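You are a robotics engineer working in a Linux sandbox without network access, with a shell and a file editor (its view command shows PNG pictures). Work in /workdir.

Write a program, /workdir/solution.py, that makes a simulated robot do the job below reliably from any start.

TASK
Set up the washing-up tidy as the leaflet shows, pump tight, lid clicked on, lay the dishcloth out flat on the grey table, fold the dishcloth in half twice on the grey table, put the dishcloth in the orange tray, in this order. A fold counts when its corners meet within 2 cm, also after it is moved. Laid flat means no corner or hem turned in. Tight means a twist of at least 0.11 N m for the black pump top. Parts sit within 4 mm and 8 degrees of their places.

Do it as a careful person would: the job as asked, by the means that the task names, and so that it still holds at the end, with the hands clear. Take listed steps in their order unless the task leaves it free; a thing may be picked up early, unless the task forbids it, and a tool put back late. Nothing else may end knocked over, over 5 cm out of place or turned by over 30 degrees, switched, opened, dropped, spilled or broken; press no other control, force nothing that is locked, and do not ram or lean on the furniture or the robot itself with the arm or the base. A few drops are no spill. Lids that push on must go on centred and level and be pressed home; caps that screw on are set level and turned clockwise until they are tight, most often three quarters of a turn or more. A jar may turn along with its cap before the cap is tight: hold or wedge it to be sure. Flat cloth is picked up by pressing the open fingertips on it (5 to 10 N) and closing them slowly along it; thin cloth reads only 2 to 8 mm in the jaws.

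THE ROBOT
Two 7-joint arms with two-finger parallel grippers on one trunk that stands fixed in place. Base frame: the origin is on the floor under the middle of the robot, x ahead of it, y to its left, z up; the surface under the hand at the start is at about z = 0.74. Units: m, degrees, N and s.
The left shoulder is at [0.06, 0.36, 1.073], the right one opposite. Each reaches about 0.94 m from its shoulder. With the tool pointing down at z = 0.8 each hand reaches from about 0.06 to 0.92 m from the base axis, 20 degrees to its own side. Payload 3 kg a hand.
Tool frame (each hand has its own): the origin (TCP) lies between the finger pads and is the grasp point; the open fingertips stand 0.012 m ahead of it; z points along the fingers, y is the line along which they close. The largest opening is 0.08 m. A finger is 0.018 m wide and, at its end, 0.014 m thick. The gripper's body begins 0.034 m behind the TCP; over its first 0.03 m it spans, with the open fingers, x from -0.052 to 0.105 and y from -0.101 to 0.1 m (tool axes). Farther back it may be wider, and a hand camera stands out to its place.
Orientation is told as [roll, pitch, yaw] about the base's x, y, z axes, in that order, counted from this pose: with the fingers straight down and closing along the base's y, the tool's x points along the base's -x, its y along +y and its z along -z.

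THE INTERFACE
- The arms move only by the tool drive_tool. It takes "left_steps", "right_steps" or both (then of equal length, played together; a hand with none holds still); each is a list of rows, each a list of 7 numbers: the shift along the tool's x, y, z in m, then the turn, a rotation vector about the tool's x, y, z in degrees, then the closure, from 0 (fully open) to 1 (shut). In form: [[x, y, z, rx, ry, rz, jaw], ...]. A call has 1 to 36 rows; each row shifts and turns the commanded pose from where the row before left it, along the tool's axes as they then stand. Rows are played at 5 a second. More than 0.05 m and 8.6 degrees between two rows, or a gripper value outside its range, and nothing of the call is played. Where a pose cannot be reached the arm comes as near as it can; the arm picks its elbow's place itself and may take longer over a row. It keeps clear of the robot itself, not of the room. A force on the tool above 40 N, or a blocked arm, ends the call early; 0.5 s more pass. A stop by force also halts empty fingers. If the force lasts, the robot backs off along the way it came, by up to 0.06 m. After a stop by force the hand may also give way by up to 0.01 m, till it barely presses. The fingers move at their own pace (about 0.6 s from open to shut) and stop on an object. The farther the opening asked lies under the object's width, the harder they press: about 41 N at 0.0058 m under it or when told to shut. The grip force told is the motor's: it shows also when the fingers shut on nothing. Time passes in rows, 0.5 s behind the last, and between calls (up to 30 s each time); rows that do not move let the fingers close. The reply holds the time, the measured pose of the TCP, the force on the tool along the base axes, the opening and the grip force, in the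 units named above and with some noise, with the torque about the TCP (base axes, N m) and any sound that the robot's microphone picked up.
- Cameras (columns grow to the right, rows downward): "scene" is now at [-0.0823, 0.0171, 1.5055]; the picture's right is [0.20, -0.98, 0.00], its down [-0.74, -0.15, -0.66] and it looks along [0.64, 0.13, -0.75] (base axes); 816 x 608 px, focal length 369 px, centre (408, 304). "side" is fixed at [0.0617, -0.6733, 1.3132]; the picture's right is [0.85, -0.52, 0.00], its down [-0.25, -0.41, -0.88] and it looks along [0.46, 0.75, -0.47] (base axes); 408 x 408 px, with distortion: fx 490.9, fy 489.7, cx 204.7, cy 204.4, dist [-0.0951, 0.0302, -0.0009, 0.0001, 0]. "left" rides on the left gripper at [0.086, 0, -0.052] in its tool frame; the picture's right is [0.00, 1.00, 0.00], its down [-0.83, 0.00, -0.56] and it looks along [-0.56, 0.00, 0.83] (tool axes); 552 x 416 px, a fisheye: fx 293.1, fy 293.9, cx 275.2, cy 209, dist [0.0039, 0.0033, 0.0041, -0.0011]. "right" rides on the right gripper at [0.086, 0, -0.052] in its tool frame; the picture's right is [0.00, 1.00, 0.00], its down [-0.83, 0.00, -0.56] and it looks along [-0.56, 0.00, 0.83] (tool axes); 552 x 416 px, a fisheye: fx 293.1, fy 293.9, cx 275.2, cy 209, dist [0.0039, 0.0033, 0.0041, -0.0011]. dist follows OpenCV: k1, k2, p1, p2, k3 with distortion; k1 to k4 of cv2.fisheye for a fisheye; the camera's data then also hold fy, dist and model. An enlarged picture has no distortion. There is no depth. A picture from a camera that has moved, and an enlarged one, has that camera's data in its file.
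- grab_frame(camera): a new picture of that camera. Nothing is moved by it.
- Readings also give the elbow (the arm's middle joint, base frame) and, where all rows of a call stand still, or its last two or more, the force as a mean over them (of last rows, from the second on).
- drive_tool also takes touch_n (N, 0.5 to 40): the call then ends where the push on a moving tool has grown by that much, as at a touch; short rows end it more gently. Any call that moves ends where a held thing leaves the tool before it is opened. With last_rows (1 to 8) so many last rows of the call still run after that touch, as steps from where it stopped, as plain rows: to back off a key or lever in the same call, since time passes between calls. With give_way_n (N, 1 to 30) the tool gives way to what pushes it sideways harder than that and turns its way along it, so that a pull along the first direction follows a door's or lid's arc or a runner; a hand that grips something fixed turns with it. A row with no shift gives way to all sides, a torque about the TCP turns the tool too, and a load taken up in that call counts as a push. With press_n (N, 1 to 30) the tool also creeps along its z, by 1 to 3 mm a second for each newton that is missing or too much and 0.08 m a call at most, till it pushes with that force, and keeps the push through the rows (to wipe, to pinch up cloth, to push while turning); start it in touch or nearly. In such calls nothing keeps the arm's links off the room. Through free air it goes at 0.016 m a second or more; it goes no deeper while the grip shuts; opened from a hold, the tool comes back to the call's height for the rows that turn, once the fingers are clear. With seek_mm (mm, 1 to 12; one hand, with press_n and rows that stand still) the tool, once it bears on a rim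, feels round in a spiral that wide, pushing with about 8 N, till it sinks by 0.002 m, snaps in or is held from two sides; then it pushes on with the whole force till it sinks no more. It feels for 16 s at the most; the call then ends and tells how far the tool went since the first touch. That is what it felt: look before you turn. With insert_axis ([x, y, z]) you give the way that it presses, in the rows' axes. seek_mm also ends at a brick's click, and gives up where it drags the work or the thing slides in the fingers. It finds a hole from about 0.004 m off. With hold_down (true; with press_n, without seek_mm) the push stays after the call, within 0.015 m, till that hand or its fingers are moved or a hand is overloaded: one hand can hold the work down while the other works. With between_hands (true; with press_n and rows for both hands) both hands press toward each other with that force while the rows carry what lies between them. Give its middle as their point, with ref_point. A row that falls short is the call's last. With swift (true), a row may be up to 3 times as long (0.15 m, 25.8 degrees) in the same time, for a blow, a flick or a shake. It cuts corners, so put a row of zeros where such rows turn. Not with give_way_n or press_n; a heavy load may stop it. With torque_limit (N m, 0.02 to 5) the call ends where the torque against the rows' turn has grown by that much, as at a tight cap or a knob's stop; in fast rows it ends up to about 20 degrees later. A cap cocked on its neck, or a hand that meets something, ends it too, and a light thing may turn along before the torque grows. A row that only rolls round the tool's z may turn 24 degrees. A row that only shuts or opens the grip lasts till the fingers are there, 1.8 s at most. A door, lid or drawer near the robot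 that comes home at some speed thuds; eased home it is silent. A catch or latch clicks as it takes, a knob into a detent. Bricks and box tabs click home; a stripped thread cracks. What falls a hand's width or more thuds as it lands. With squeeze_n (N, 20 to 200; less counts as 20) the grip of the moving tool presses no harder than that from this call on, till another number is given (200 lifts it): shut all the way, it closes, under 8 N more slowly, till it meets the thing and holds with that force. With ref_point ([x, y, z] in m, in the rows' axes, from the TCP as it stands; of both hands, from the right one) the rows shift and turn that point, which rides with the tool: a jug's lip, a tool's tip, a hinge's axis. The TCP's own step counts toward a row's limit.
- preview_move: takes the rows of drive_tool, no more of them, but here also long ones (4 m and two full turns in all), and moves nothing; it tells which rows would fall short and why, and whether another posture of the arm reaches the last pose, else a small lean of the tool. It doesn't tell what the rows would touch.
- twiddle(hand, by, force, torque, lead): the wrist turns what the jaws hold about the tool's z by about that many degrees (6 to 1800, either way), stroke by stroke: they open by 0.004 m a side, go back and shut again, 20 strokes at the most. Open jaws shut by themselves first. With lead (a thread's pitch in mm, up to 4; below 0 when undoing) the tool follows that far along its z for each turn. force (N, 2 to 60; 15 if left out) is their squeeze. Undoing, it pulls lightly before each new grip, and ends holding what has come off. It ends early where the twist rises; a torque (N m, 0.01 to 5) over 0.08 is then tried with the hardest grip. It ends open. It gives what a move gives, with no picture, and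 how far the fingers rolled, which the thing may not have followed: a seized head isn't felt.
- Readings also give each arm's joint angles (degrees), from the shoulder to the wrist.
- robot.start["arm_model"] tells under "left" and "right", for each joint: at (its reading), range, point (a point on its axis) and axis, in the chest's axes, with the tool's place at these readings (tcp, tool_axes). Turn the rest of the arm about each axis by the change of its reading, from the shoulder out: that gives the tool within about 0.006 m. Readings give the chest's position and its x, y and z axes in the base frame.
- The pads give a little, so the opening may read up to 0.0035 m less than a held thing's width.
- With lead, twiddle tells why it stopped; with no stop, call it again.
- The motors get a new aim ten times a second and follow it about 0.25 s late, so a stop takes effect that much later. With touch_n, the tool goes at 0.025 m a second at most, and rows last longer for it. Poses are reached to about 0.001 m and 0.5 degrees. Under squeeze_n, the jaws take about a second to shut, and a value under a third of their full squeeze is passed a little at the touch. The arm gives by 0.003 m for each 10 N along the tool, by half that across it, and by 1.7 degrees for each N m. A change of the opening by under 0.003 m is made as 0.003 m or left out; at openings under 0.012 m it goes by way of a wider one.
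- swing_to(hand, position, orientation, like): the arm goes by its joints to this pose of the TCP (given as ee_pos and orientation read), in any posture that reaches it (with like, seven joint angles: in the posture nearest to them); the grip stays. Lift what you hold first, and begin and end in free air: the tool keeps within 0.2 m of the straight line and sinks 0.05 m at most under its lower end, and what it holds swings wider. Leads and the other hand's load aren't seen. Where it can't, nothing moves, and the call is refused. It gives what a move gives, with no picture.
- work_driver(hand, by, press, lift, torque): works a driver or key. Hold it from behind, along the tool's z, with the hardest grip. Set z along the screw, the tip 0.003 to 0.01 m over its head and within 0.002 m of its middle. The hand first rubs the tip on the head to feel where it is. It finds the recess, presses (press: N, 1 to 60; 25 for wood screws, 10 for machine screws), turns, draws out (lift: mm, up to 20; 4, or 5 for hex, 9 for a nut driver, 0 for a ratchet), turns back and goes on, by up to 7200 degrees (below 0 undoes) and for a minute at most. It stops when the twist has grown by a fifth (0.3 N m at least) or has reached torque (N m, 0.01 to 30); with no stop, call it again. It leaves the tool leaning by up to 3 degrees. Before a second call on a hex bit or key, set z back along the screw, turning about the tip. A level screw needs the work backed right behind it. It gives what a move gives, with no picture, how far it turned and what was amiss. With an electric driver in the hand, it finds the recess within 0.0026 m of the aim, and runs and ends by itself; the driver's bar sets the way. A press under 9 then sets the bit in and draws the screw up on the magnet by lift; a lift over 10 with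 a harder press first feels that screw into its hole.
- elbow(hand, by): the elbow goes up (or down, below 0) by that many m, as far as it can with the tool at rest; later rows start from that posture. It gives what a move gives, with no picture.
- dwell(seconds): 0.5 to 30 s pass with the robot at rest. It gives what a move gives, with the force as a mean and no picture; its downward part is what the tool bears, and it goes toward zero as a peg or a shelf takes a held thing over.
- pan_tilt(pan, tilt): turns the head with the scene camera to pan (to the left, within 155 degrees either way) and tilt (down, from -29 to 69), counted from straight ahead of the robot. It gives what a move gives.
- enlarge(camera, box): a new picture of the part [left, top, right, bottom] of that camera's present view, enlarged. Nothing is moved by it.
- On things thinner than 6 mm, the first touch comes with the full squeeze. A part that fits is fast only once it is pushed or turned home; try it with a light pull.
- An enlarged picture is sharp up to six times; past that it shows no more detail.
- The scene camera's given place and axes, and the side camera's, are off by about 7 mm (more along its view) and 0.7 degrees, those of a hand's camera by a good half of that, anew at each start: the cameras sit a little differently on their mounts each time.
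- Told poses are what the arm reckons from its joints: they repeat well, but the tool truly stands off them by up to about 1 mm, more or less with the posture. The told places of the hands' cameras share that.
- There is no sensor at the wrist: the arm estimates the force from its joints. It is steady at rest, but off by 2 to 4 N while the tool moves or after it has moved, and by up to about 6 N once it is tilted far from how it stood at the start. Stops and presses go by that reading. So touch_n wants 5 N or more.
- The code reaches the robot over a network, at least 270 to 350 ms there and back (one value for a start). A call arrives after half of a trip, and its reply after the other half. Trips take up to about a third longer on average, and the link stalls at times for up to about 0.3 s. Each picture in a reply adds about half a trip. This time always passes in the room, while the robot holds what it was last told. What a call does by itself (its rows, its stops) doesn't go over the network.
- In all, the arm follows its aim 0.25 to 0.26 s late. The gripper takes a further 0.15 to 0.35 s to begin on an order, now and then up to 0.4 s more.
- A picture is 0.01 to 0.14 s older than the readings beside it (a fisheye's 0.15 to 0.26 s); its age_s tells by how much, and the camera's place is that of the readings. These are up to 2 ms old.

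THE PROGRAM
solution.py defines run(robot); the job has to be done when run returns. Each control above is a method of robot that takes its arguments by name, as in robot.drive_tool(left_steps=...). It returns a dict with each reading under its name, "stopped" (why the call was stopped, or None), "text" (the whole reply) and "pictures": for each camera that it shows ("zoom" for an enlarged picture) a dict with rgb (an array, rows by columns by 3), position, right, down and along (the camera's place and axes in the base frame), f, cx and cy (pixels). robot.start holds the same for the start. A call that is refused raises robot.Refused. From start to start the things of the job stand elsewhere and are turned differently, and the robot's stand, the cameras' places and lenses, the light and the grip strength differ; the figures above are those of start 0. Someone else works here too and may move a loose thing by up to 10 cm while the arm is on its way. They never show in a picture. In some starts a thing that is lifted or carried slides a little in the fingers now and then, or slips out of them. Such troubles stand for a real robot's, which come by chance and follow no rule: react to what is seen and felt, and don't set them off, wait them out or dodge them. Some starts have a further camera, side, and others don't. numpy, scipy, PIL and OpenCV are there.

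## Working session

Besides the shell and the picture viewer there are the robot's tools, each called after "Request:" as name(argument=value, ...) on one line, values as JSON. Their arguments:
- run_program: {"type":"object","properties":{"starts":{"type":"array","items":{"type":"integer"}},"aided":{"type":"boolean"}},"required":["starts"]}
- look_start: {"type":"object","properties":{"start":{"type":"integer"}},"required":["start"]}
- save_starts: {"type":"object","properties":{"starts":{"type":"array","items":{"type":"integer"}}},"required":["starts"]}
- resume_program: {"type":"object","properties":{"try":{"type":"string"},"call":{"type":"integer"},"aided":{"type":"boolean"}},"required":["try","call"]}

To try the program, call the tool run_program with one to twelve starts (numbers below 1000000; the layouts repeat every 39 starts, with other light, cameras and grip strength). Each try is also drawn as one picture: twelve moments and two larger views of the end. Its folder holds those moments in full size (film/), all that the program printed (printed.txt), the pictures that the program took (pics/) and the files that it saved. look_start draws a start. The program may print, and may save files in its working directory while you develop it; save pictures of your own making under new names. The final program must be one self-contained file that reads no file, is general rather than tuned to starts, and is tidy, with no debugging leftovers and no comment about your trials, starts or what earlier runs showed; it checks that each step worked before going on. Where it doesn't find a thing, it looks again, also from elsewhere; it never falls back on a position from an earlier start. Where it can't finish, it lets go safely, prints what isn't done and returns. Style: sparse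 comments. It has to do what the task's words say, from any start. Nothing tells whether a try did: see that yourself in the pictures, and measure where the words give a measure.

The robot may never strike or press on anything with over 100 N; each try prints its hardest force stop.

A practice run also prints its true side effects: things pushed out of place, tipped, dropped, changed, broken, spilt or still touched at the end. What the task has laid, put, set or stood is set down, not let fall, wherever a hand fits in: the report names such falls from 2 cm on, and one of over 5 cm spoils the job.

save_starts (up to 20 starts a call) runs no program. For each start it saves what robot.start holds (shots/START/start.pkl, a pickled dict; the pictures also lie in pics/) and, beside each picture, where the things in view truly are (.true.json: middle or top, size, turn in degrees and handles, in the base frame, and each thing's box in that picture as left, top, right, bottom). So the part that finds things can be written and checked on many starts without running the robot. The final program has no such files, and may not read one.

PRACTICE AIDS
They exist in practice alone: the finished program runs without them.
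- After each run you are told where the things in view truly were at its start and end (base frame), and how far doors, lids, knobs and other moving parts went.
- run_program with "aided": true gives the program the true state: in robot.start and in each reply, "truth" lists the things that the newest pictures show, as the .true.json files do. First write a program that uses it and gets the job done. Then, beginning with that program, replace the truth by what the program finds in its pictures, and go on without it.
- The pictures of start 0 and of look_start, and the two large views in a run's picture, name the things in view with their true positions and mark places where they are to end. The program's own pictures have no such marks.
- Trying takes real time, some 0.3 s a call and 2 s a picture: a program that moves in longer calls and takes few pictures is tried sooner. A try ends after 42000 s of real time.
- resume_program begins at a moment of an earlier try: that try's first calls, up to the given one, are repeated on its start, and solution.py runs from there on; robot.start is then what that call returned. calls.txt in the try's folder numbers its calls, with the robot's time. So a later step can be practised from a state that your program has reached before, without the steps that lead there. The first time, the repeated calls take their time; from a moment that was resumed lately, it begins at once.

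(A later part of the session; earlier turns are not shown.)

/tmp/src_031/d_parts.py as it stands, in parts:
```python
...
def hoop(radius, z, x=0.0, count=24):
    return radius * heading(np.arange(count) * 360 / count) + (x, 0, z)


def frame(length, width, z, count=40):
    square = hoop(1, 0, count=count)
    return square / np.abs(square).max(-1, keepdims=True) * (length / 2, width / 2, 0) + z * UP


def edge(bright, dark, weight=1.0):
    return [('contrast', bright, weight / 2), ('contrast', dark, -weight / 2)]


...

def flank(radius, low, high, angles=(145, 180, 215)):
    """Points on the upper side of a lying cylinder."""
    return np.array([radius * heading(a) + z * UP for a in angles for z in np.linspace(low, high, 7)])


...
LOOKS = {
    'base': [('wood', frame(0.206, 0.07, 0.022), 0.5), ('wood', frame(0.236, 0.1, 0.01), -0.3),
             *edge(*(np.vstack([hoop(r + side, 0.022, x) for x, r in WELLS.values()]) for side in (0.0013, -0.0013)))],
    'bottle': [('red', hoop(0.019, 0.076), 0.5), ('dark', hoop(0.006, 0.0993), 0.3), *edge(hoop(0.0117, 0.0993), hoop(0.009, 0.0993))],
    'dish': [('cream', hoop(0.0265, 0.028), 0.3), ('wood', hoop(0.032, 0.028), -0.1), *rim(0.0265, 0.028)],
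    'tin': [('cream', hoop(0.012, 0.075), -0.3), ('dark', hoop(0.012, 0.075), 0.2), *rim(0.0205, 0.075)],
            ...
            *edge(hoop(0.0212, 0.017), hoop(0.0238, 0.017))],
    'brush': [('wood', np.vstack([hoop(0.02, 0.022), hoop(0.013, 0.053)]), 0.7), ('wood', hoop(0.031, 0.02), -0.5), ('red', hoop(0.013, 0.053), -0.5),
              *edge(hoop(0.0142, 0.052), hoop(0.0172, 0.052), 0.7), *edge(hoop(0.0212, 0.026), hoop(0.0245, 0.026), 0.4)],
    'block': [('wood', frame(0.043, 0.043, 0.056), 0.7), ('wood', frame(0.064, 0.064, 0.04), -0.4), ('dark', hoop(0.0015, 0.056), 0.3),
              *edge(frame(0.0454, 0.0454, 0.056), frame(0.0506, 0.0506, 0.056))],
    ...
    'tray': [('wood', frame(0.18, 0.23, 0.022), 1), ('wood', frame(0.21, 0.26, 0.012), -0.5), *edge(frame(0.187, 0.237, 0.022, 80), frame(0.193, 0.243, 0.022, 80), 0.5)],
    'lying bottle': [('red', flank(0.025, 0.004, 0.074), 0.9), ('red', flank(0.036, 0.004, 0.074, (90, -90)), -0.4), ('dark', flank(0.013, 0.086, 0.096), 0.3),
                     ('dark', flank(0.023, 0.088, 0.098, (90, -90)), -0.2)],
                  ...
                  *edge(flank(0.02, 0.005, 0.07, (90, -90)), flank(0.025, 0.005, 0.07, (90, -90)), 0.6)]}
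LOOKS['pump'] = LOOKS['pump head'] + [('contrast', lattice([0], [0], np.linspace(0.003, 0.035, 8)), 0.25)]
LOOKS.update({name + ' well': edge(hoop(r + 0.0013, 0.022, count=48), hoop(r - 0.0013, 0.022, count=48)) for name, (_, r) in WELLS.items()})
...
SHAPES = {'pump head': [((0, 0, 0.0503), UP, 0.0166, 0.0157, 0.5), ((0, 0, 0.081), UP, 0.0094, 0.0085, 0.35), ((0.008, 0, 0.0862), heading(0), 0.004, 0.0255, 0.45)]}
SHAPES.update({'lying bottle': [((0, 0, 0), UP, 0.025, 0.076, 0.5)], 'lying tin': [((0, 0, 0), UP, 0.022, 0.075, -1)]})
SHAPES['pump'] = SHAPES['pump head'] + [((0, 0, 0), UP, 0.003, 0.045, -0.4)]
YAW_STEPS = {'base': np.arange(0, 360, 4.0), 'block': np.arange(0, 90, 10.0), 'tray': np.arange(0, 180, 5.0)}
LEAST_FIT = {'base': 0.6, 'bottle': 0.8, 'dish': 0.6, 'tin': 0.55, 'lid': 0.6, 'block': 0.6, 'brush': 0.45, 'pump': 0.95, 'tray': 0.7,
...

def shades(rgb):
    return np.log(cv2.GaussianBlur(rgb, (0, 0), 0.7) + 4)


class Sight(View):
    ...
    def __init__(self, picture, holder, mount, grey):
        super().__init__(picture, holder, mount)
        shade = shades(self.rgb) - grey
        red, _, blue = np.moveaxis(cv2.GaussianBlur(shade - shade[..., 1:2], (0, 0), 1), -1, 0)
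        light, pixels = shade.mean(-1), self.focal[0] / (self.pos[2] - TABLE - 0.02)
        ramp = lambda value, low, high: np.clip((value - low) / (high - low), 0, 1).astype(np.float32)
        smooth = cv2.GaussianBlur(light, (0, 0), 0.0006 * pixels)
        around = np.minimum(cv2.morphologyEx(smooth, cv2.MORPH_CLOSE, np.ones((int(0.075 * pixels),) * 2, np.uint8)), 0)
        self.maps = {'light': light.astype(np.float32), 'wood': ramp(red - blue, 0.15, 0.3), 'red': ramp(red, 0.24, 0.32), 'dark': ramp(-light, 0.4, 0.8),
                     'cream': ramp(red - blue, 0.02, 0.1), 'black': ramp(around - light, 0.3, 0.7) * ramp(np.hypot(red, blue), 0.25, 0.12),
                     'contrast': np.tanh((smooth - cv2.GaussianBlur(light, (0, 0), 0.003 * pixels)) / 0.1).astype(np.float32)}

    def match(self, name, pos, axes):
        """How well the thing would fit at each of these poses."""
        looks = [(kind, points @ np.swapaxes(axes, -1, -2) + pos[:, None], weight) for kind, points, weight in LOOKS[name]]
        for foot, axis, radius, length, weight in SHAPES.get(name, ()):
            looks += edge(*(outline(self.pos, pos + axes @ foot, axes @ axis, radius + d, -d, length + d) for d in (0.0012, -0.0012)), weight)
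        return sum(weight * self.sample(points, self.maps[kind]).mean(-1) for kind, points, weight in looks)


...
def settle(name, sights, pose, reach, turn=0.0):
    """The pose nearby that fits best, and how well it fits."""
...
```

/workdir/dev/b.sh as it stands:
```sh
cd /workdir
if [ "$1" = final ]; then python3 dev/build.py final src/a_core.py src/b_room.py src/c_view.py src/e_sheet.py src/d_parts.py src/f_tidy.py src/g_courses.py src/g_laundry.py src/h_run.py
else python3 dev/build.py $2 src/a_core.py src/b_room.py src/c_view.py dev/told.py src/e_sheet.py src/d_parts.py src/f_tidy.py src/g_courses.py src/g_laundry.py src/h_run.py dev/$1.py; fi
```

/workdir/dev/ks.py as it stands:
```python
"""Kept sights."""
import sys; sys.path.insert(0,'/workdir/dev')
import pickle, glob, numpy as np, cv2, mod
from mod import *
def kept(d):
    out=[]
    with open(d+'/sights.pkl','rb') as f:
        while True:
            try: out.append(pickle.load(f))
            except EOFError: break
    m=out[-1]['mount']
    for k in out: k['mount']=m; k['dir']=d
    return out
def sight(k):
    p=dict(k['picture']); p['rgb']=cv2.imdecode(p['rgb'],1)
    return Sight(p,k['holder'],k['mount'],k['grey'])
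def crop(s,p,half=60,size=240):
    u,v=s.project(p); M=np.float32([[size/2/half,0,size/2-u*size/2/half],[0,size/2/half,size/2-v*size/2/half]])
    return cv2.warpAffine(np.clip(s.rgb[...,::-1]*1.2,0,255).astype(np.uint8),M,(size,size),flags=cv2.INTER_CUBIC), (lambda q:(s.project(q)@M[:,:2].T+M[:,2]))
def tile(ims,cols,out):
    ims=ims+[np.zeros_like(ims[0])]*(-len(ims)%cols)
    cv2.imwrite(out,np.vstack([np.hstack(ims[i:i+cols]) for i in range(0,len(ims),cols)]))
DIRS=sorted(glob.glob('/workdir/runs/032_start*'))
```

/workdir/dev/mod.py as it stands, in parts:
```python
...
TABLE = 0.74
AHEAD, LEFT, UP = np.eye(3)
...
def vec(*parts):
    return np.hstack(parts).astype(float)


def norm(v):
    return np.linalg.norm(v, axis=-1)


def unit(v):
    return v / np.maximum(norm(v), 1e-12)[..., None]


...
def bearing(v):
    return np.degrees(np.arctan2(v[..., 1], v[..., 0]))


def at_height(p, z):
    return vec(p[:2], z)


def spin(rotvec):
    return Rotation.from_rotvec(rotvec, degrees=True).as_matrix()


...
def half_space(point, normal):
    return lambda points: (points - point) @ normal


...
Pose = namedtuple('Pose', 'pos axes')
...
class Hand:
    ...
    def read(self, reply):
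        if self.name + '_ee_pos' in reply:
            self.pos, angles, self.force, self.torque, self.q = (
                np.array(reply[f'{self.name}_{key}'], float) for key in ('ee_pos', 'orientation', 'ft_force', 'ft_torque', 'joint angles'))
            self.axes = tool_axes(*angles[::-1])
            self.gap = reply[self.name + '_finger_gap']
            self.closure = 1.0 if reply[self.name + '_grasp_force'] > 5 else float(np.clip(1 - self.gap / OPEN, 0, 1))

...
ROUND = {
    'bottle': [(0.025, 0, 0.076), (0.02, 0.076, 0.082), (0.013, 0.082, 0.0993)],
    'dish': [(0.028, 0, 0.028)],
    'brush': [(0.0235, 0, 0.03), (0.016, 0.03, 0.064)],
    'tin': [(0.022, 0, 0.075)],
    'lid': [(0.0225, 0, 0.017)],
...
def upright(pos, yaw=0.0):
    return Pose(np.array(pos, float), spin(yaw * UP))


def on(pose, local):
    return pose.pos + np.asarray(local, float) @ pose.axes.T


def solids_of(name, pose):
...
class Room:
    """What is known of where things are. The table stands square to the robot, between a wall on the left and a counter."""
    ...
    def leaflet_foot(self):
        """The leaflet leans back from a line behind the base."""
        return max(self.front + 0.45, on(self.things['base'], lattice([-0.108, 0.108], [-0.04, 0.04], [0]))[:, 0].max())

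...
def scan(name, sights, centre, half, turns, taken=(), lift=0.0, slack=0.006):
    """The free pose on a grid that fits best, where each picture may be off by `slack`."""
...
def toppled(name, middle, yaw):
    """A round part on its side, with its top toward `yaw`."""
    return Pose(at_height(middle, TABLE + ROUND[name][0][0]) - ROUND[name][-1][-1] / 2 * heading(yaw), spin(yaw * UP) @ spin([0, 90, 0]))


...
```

View /tmp/s.png

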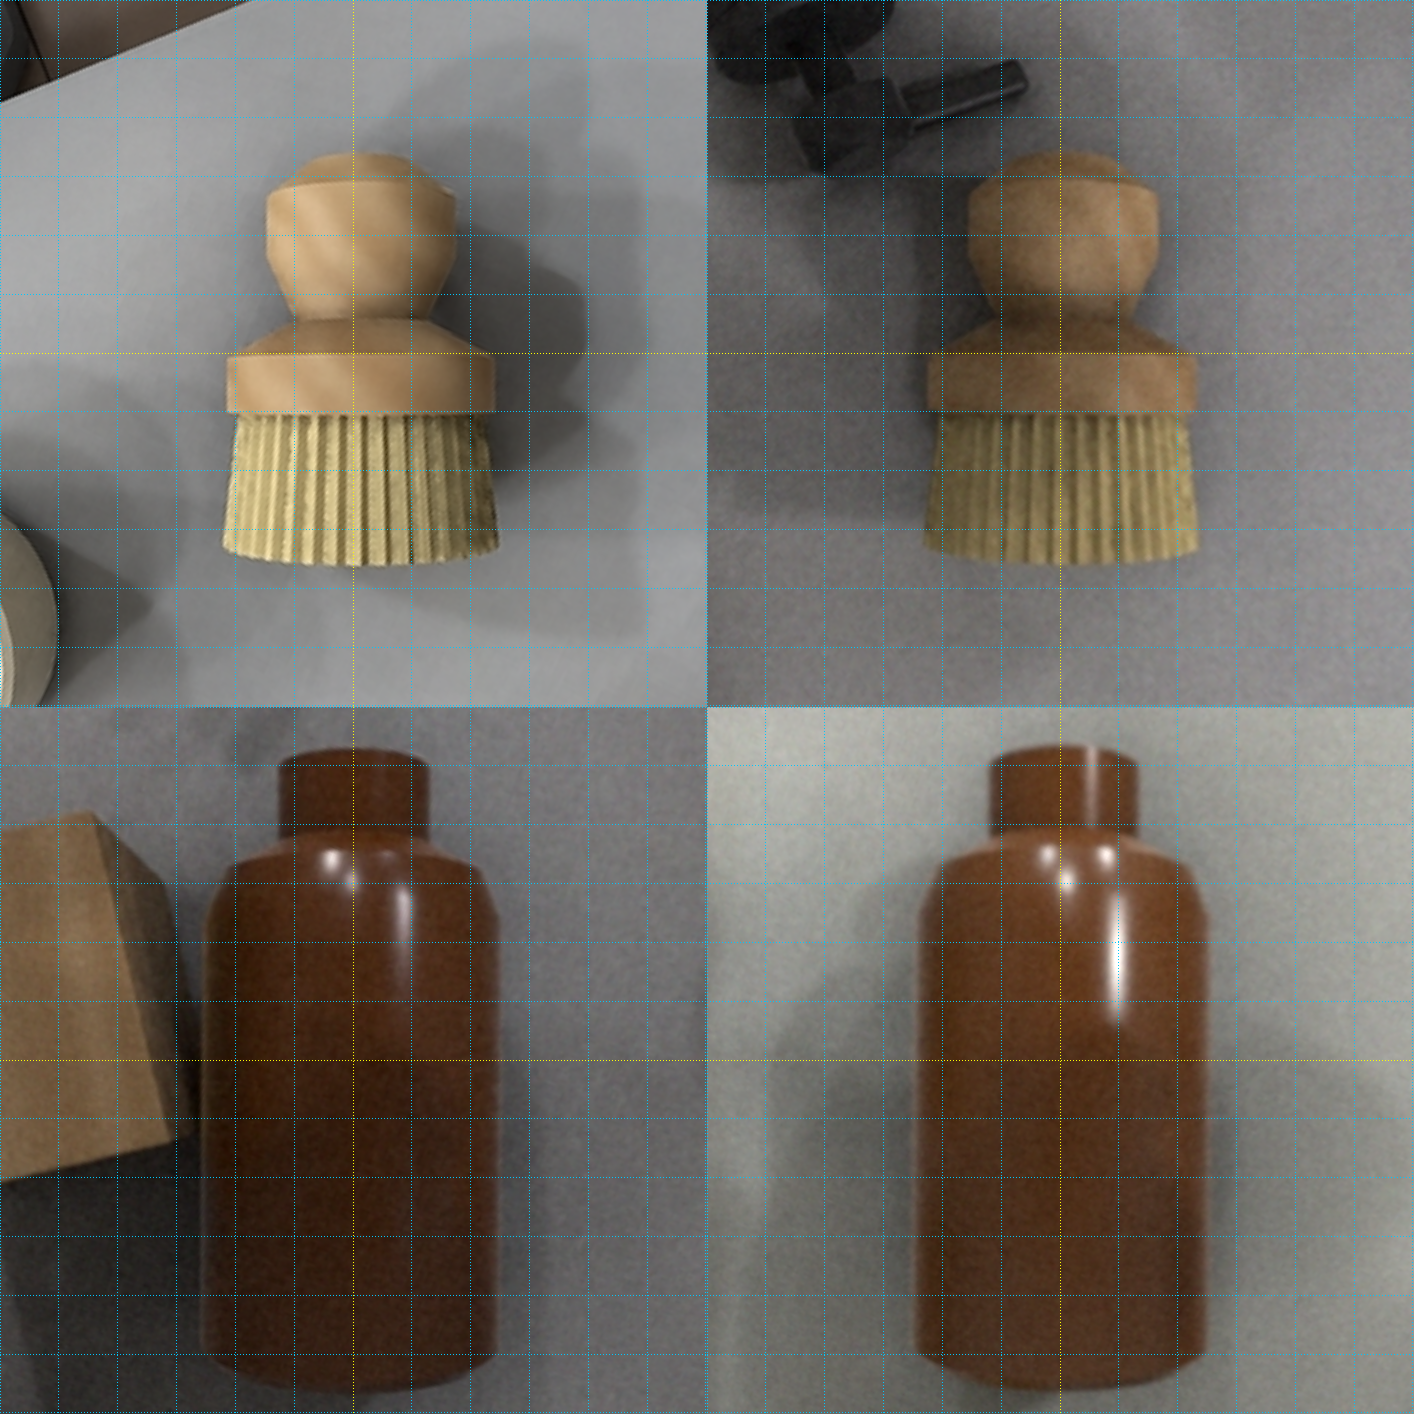

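```bash
cd /workdir; python3 - <<'E'
import re
p='src/d_parts.py'; s=open(p).read()
a=s.index("    'brush': [('wood', np.vstack([hoop(0.02, 0.022)"); b=s.index("    'block':")
s=s[:a]+"""    'brush': [('wood', np.vstack([hoop(0.019, 0.03), hoop(0.012, 0.058)]), 0.5), ('wood', hoop(0.031, 0.02), -0.3), ('red', hoop(0.012, 0.058), -0.5),
              *edge(hoop(0.0148, 0.058), hoop(0.0172, 0.058), 0.4)],
"""+s[b:]
a=s.index("    'lying bottle': [('red'"); b=s.index("LOOKS['pump'] =")
s=s[:a]+"""    'lying bottle': [('red', np.vstack([flank(0.025, 0.004, 0.076), flank(0.012, 0.09, 0.096)[::3]]), 0.6), ('red', flank(0.032, 0.004, 0.074, SIDES), -0.2),
                     ('red', flank(0.02, 0.09, 0.1, SIDES), -0.15)],
    'lying brush': [('wood', np.vstack([flank(0.022, 0.003, 0.03, (130, 180, 230)), flank(0.014, 0.042, 0.06)]), 0.6), ('red', flank(0.02, 0.003, 0.06), -0.4),
                    ('wood', np.vstack([flank(0.023, 0.04, 0.06, SIDES), flank(0.03, 0.003, 0.03, SIDES)]), -0.4)],
    'lying tin': [('wood', flank(0.022, 0.005, 0.07), -0.5), ('sharp', flank(0.022, 0.005, 0.07, SIDES), 0.4), ('sharp', flank(0.028, 0.005, 0.07, SIDES), -0.3),
                  ('sharp', np.vstack([flank(0.022, z, z, range(120, 241, 20))[::7] for z in (0, 0.075)]), 0.3),
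                  ('sharp', np.vstack([flank(0.022, z, z, range(120, 241, 20))[::7] for z in (-0.006, 0.081)]), -0.3)]}
"""+s[b:]
s=s.replace("SHAPES.update({'lying bottle': [((0, 0, 0), UP, 0.025, 0.076, 0.5)], 'lying tin': [((0, 0, 0), UP, 0.022, 0.075, -1)]})\n","")
s=s.replace("YAW_STEPS = {","""# Turned parts as (height, radius), and the maps that tell their skylines: (map, distance outside the skyline, weight).
PROFILES = {'bottle': [(0, 0.025), (0.072, 0.025), (0.082, 0.021), (0.087, 0.0128), (0.0993, 0.0128)], 'tin': [(0, 0.022), (0.075, 0.022)],
            'brush': [(0, 0.0235), (0.022, 0.0213), (0.0225, 0.0227), (0.032, 0.0227), (0.038, 0.011), (0.05, 0.016), (0.058, 0.016), (0.064, 0.009)]}
SKYLINES = {'brush': [('wood', -0.001, 0.5), ('wood', 0.002, -0.5), ('sharp', 0, 0.2)], 'lying bottle': [('red', -0.002, 0.5), ('red', 0.002, -0.5), ('sharp', 0, 0.2)],
            'lying tin': [('sharp', 0, 0.7), ('sharp', 0.004, -0.4)]}
SKYLINES['lying brush'] = SKYLINES['brush']
YAW_STEPS = {""")
s=s.replace("def flank(radius, low, high, angles=(145, 180, 215)):","SIDES = (90, -90)\n\n\ndef flank(radius, low, high, angles=(145, 180, 215)):")
s=s.replace("def shades(rgb):",'''def skyline(profile, eye, grown):
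    """Where sight lines from `eye` graze a turned part that has grown by so much; all in the part's frame."""
    z, radius = np.transpose(profile) + [[0], [grown]]
    z[[0, -1]] += -grown, grown
    z = np.sort(z)
    points = np.vstack([hoop(np.interp(height, z, radius), height, count=60) for height in np.union1d(z, np.linspace(z[0], z[-1], 20))])
    rays = points[:, None] + np.linspace(-0.05, 0.05, 40)[:, None] * unit(points - eye)[:, None]
    return points[(norm(rays[..., :2]) > np.interp(rays[..., 2], z, radius, 0, 0) - 0.0002).all(1)]


def shades(rgb):''')
s=s.replace("""                     'contrast': np.tanh(""","""                     'sharp': np.tanh(np.hypot(*np.gradient(smooth)) * 0.001 * pixels / 0.06).astype(np.float32),
                     'contrast': np.tanh(""")
s=s.replace("""        looks = [(kind, points @ np.swapaxes(axes, -1, -2) + pos[:, None], weight) for kind, points, weight in LOOKS[name]]
""","""        eye = (self.pos - pos[0]) @ axes[0]
        looks = LOOKS[name] + [(kind, skyline(PROFILES[name.split()[-1]], eye, grown), weight) for kind, grown, weight in SKYLINES.get(name, ())]
        looks = [(kind, points @ np.swapaxes(axes, -1, -2) + pos[:, None], weight) for kind, points, weight in looks]
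""")
open(p,'w').write(s)
E
sh dev/b.sh r_mix mod; cd dev; cat > z4.py <<'E'
from ks import *
import time
r=np.random.default_rng(0); E={}
for d in DIRS:
    K=kept(d); row=[]
    for tag in ('explore','upright brush','pick brush'):
        ks=[k for k in K if k['tag']==tag]; ks=ks[1:4] if tag=='explore' else ks[:2]
        for grp in ([ks] if tag=='explore' else [[k] for k in ks]):
            c=np.array(grp[0]['truth']['brush']['centre']); t0=time.time()
            p,f=settle('brush',[sight(k) for k in grp],upright(at_height(c+r.normal(0,.003,3),TABLE)),0.012)
            e=(p.pos-c)[:2]*1000; E.setdefault(tag,[]).append((norm(e),f)); row.append('%s %.2f %s'%(tag[:4],f,e.round(1)))
    print(d[-3:],*row,'%.1fs'%(time.time()-t0))
for t,v in E.items(): print(t,np.round(np.mean(v,0),2),np.round(np.max(v,0),2),np.round(np.min(v,0),2))
E
python3 z4.py
```

```text
156 expl 1.11 [-0.5  0.8] upri 1.31 [-0.2  0.1] upri 1.31 [0.5 0.2] pick 1.22 [ 0.4 -0.6] 0.3s
157 expl 1.00 [-3.5 -1. ] upri 1.33 [-1.  -0.4] upri 1.34 [-1.1 -0.5] pick 1.16 [-0.9 -0.4] 0.2s
158 expl 1.00 [-1.   1.8] upri 1.25 [-0.1  0.9] upri 1.26 [-0.1  0.8] pick 1.08 [-0.6  0.1] 0.3s
159 expl 1.04 [0.7 1.8] upri 1.33 [1.2 0.4] upri 1.31 [ 0.9 -0.3] pick 1.06 [-1.2 -0.8] pick 1.11 [-0.6 -0.2] 0.3s
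161 expl 1.10 [-0.5  0.7] upri 1.28 [ 0.8 -0.2] upri 1.29 [0.4 1.2] pick 1.09 [0.9 0.9] 0.3s
162 expl 1.06 [0.2 0.8] upri 1.24 [0.1 0.6] upri 1.24 [0.  0.5] pick 1.09 [0.1 0.1] 0.3s
163 expl 1.13 [-0.7  1.1] upri 1.30 [-0.3  0. ] upri 1.29 [0.4 0.1] pick 1.03 [ 0.  -0.3] 0.3s
164 expl 1.03 [-0.2  0. ] upri 1.26 [0.3 0.4] upri 1.25 [0.3 0.4] pick 1.05 [0.4 0.7] 0.3s
166 expl 1.06 [ 0.6 -0.9] upri 1.28 [ 0.2 -0.2] upri 1.27 [ 0.5 -1.1] pick 1.12 [ 0.9 -0.9] 0.3s
167 expl 1.14 [-0.8  0.3] upri 1.31 [ 0.7 -0.5] upri 1.31 [ 0.7 -0.2] pick 1.08 [ 0.9 -0.5] 0.3s
168 expl 1.04 [ 0.4 -0.9] upri 1.30 [ 0.  -0.4] upri 1.30 [0.9 0. ] pick 1.18 [ 1.  -0.7] 0.3s
170 expl 0.97 [-0.1 -0.2] upri 1.27 [-0.3  0. ] upri 1.27 [ 0.4 -0.4] pick 1.02 [ 0.5 -1.1] 0.3s
explore [1.24 1.06] [3.62 1.14] [0.19 0.97]
upright brush [0.72 1.29] [1.3  1.34] [0.24 1.24]
pick brush [0.9 1.1] [1.47 1.22] [0.2  1.02]
```

```bash
cd /workdir/dev; cat > z5.py <<'E'
from ks import *
import time
def hyp(name,S,room,centre,taken):
    up=settle(name,S,scan(name,S,centre,0.29,spin(np.zeros((1,3))),taken),0.008)
    turns=[toppled(name,centre,yaw).axes for yaw in range(0,180 if name=='tin' else 360,15)]
    g=scan('lying '+name,S,centre,0.31,turns,taken+[half_space(room.leaflet_foot()*AHEAD,-AHEAD)],ROUND[name][0][0],0.004)
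    mid=on(g,ROUND[name][-1][-1]/2*UP)
    return up,[settle(name,S,toppled(name,mid,bearing(g.axes[:,2])+t),0.012,15) for t in (0,180)]
names=sys.argv[1:] or ('brush','bottle','tin')
for name in names:
  print(name)
  for d in DIRS:
    K=kept(d); row=[]
    room=Room(); room.front,room.wall=K[-1]['edges']; centre=vec(room.front+0.23,room.wall-0.25,TABLE)
    for tag in ('explore','survey'):
        ks=[k for k in K if k['tag']==tag]; ks=ks[1:4] if tag=='explore' else ks
        src=[k for k in K if k['tag']=='upright brush'][0] if tag=='explore' else ks[0]
        room.things={n:Pose(*p) for n,p in src['things'].items() if n!=name}
        taken=[half_space(vec(room.front,0,0),vec(1,0,0)),half_space(vec(0,room.wall,0),vec(0,-1,0))]+[s for n,p in room.things.items() for s in solids_of(n,p)]
        t0=time.time(); up,ly=hyp(name,[sight(k) for k in ks],room,centre,taken); T=ks[0]['truth'][name]; c=np.array(T['centre'])
        mid=lambda p:norm((on(p,ROUND[name][-1][-1]/2*UP)-c)[:2])*1000
        row.append('%s: up %.2f (%3.0f) '%('LY' if T['tilt']>45 else 'UP',up[1],mid(up[0]))+' '.join('ly %.2f (%3.0f %4.0f)'%(f,mid(p),bearing(p.axes[:,2])) for p,f in ly))
    print(d[-3:],' | '.join(row),[k['tag'].split()[-1] for k in K if k['tag'].startswith('lying '+name)][:1],'%.1fs'%(time.time()-t0))
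E
python3 z5.py
```

```text
brush
156 UP: up 1.11 (  1) ly 0.62 (  3   -8) ly 0.62 (  3 -172) | LY: up 0.73 ( 10) ly 1.17 (  1  158) ly 0.78 (  9   -4) ['156'] 3.8s
157 UP: up 1.00 (  4) ly 0.77 (  8  -51) ly 0.75 (  3  143) | LY: up 0.69 ( 12) ly 1.14 (  2  -87) ly 0.73 (  5   75) ['268'] 3.5s
158 UP: up 1.00 (  2) ly 0.74 (  2 -130) ly 0.68 (  8   61) | LY: up 0.75 ( 12) ly 1.11 (  2   22) ly 0.74 (  6 -175) ['22'] 3.3s
159 UP: up 1.04 (  2) ly 0.72 (  5  -72) ly 0.73 (  6  100) | UP: up 1.04 (  2) ly 0.73 (  6  -69) ly 0.72 (  1  117) [] 3.5s
161 UP: up 1.10 (  1) ly 0.66 (129   42) ly 0.66 (121 -136) | LY: up 0.67 ( 11) ly 1.08 (  1   81) ly 0.67 (  6 -117) ['?'] 3.4s
162 UP: up 1.06 (  1) ly 0.64 (183  -88) ly 0.61 (189   91) | LY: up 0.68 ( 13) ly 1.10 (  1   83) ly 0.69 (  6  -79) ['84'] 4.1s
163 UP: up 1.13 (  1) ly 0.62 (  5    5) ly 0.64 (  1 -162) | LY: up 0.73 ( 12) ly 1.14 (  2 -120) ly 0.76 ( 10   44) ['240'] 4.1s
164 UP: up 1.03 (  0) ly 0.77 (  6 -103) ly 0.78 (  6   71) | LY: up 0.71 ( 12) ly 1.08 (  0  -82) ly 0.73 (  6  115) ['277'] 4.1s
166 UP: up 1.06 (  1) ly 0.61 (  6  -86) ly 0.65 (  3   85) | LY: up 0.74 ( 15) ly 1.10 (  1 -117) ly 0.74 (  6   44) ['243'] 3.8s
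167 UP: up 1.14 (  1) ly 0.63 (113 -113) ly 0.61 (121   72) | LY: up 0.74 ( 13) ly 1.13 (  0 -125) ly 0.75 (  6   37) ['234'] 3.6s
168 UP: up 1.04 (  1) ly 0.65 (  5  -18) ly 0.65 (  3 -175) | LY: up 0.68 ( 14) ly 1.10 (  2 -168) ly 0.74 (  9   30) ['190'] 3.6s
170 UP: up 0.97 (  0) ly 0.69 (  1 -140) ly 0.66 (  5   51) | LY: up 0.74 ( 15) ly 1.05 (  1 -146) ly 0.74 ( 10   17) ['212'] 3.9s
bottle
156 UP: up 1.63 (  1) ly 0.61 ( 23  -78) ly 0.57 ( 15  100) | LY: up 0.77 ( 39) ly 0.97 (  2  -39) ly 0.81 (  4  141) ['347'] 2.6s
157 UP: up 1.68 (  2) ly 0.59 ( 24 -108) ly 0.54 ( 11   69) | LY: up 0.84 (  8) ly 1.04 (  3 -110) ly 0.83 (  3   82) ['248'] 2.7s
158 UP: up 1.61 (  1) ly 0.54 ( 13   94) ly 0.57 ( 24  -77) | LY: up 0.79 ( 18) ly 1.02 (  2  -94) ly 0.85 (  5   95) ['256'] 2.8s
159 UP: up 1.38 (  1) ly 0.48 ( 30  -81) ly 0.44 (  2  107) | LY: up 0.78 ( 17) ly 0.97 (  5  -84) ly 0.81 (  7  109) ['279'] 2.7s
161 UP: up 1.58 (  1) ly 0.64 ( 24 -119) ly 0.65 ( 18   58) | LY: up 0.74 ( 24) ly 0.95 (  3  -56) ly 0.80 (  4  115) ['305'] 2.8s
162 UP: up 1.10 (  1) ly 0.64 (  8   64) ly 0.70 ( 21 -126) | LY: up 0.74 ( 31) ly 0.94 (  5  -73) ly 0.80 (  5  107) ['285'] 2.4s
163 UP: up 1.66 (  0) ly 0.57 ( 24 -112) ly 0.54 ( 10   67) | LY: up 0.70 ( 22) ly 1.01 (  3  -68) ly 0.86 (  3  102) ['290'] 2.7s
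164 UP: up 1.67 (  1) ly 0.43 ( 18 -150) ly 0.35 ( 29   28) | LY: up 0.71 ( 27) ly 0.98 (  2  -61) ly 0.71 (  4  120) ['298'] 3.0s
166 UP: up 1.60 (  1) ly 0.64 ( 23 -124) ly 0.56 (  8   53) | LY: up 0.65 ( 23) ly 0.95 (  3    0) ly 0.76 (  3  161) ['1'] 2.9s
167 UP: up 1.65 (  1) ly 0.49 ( 24 -111) ly 0.46 (  3   64) | LY: up 0.81 ( 18) ly 1.03 (  0 -130) ly 0.80 (  4   58) ['238'] 2.8s
168 UP: up 1.62 (  2) ly 0.43 ( 32   90) ly 0.37 ( 31 -105) | LY: up 0.73 ( 12) ly 0.93 (  2  -86) ly 0.70 (  2   83) ['274'] 2.9s
170 UP: up 1.60 (  1) ly 0.42 ( 31  -53) ly 0.32 ( 34  137) | LY: up 0.74 ( 20) ly 0.95 (  1  -62) ly 0.79 (  2  113) ['296'] 3.0s
tin
156 UP: up 1.40 (  1) ly 0.49 (393   48) ly 0.49 (393 -132) | LY: up 0.39 (431) ly 0.52 (422   48) ly 0.52 (422 -132) ['218'] 2.2s
157 UP: up 1.38 (  2) ly 0.47 (423  161) ly 0.47 (423  -19) | LY: up 0.32 (381) ly 0.67 (  3   48) ly 0.67 (  3 -132) ['226'] 2.1s
158 UP: up 1.28 (  1) ly 0.48 (390   14) ly 0.48 (390 -166) | LY: up 0.32 (396) ly 0.46 (338   13) ly 0.46 (338 -167) ['321'] 2.2s
159 UP: up 0.96 (  2) ly 0.48 (104   35) ly 0.48 (104 -145) | LY: up 0.36 (176) ly 0.68 (  7  136) ly 0.68 (  7  -44) ['138'] 2.2s
161 UP: up 1.03 (  1) ly 0.44 (294  154) ly 0.44 (294  -26) | LY: up 0.32 (195) ly 0.75 (  6   24) ly 0.75 (  6 -156) ['20'] 2.2s
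162 UP: up 1.09 (  0) ly 0.49 (230  145) ly 0.49 (230  -35) | LY: up 0.27 (153) ly 0.67 (  7  116) ly 0.67 (  7  -64) ['113'] 2.1s
163 UP: up 1.36 (  1) ly 0.42 (551  144) ly 0.42 (551  -36) | LY: up 0.34 (286) ly 0.57 (  2  134) ly 0.57 (  2  -46) ['312'] 2.2s
164 UP: up 1.23 (  1) ly 0.47 (199  163) ly 0.47 (199  -17) | LY: up 0.32 (213) ly 0.48 (252  128) ly 0.48 (254  -14) ['126'] 2.1s
166 UP: up 1.16 (  2) ly 0.55 (184   41) ly 0.55 (184 -139) | LY: up 0.23 (174) ly 0.56 (165   41) ly 0.56 (165 -139) ['253'] 2.2s
167 UP: up 1.42 (  1) ly 0.42 (430   12) ly 0.42 (430 -168) | LY: up 0.30 (388) ly 0.43 (399   15) ly 0.43 (399 -166) ['265'] 2.3s
168 UP: up 1.38 (  1) ly 0.46 (210  131) ly 0.46 (210  -49) | LY: up 0.44 (259) ly 0.66 (  7  128) ly 0.66 (  7  -52) ['125'] 2.3s
170 UP: up 1.33 (  1) ly 0.42 (445   14) ly 0.42 (445 -166) | LY: up 0.35 (468) ly 0.46 (451   18) ly 0.46 (451 -162) ['312'] 2.3s
```

```bash
cd /workdir/dev; cat > z6.py <<'E'
from ks import *
ims=[]
for d in DIRS:
    K=kept(d); ks=[k for k in K if k['tag']=='survey'][:3]; ks+=[k for k in K if k['tag']=='mouth'][:2]
    for i in range(5):
        if i>=len(ks): ims.append(np.zeros((140,140,3),np.uint8)); continue
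        k=ks[i]; s=sight(k); c=np.array(k['truth']['tin']['centre']); im,_=crop(s,c,0.075*s.focal[0]/norm(c-s.pos),140); cv2.putText(im,d[-3:]+k['tag'][:1],(2,12),0,.4,(0,255,255)); ims.append(im)
tile(ims,10,'/tmp/s.png')
E
python3 z6.py
```

```text
(no output)
```

View /tmp/s.png

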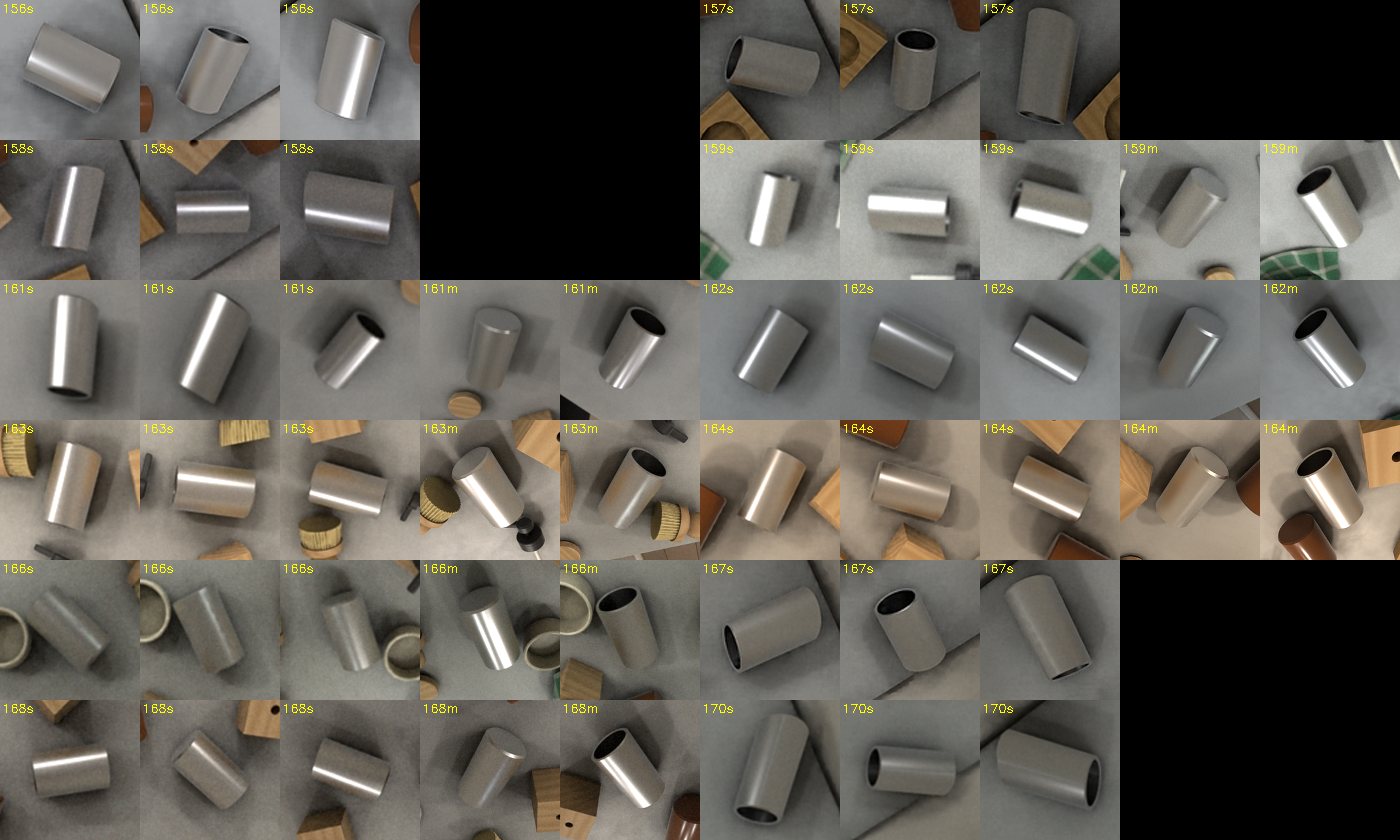

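```bash
cd /workdir; wc -l src/*.py dev/*.py | tail -80; cat dev/b.sh
```

```text
    15 dev/lay3.py
    93 dev/lib0.py
  2179 dev/mod.py
    24 dev/mv.py
    42 dev/p1.py
     4 dev/p2.py
    30 dev/p3.py
    32 dev/p4.py
    52 dev/p5.py
    53 dev/p6.py
    21 dev/p7.py
    13 dev/p8.py
    32 dev/p9.py
     6 dev/pic.py
    10 dev/plan_view.py
    14 dev/q.py
    28 dev/q1.py
    17 dev/q2.py
    24 dev/q3.py
    14 dev/q4.py
    25 dev/q5.py
    16 dev/q6.py
    24 dev/q7.py
    18 dev/q8.py
    14 dev/q9.py
    10 dev/r_asm.py
    13 dev/r_cloth.py
    69 dev/r_lie.py
    17 dev/r_mix.py
     7 dev/rec.py
    16 dev/s1.py
    21 dev/s2.py
    17 dev/sheet.py
    13 dev/surveys.py
    43 dev/t1.py
    15 dev/t2.py
    14 dev/t3.py
    47 dev/told.py
    13 dev/tr.py
     7 dev/truth.py
    17 dev/tw.py
    13 dev/tw2.py
    21 dev/v1.py
    22 dev/v10.py
    19 dev/v11.py
    17 dev/v12.py
    25 dev/v13.py
    19 dev/v14.py
    18 dev/v15.py
    23 dev/v16.py
    29 dev/v17.py
    15 dev/v18.py
    11 dev/v19.py
    14 dev/v2.py
    11 dev/v20.py
    23 dev/v21.py
    30 dev/v22.py
    13 dev/v23.py
    13 dev/v24.py
    40 dev/v3.py
    13 dev/v4.py
    15 dev/v5.py
    25 dev/v6.py
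    24 dev/v7.py
    21 dev/v8.py
    28 dev/v9.py
    17 dev/vd.py
    27 dev/x.py
    58 dev/x0.py
    50 dev/x1.py
   163 dev/x2.py
    34 dev/y1.py
    21 dev/y2.py
    11 dev/z1.py
     9 dev/z2.py
    14 dev/z3.py
    13 dev/z4.py
    23 dev/z5.py
     8 dev/z6.py
  9203 total
cd /workdir
if [ "$1" = final ]; then python3 dev/build.py final src/a_core.py src/b_room.py src/c_view.py src/e_sheet.py src/d_parts.py src/f_tidy.py src/g_courses.py src/g_laundry.py src/h_run.py
else python3 dev/build.py $2 src/a_core.py src/b_room.py src/c_view.py dev/told.py src/e_sheet.py src/d_parts.py src/f_tidy.py src/g_courses.py src/g_laundry.py src/h_run.py dev/$1.py; fi
```

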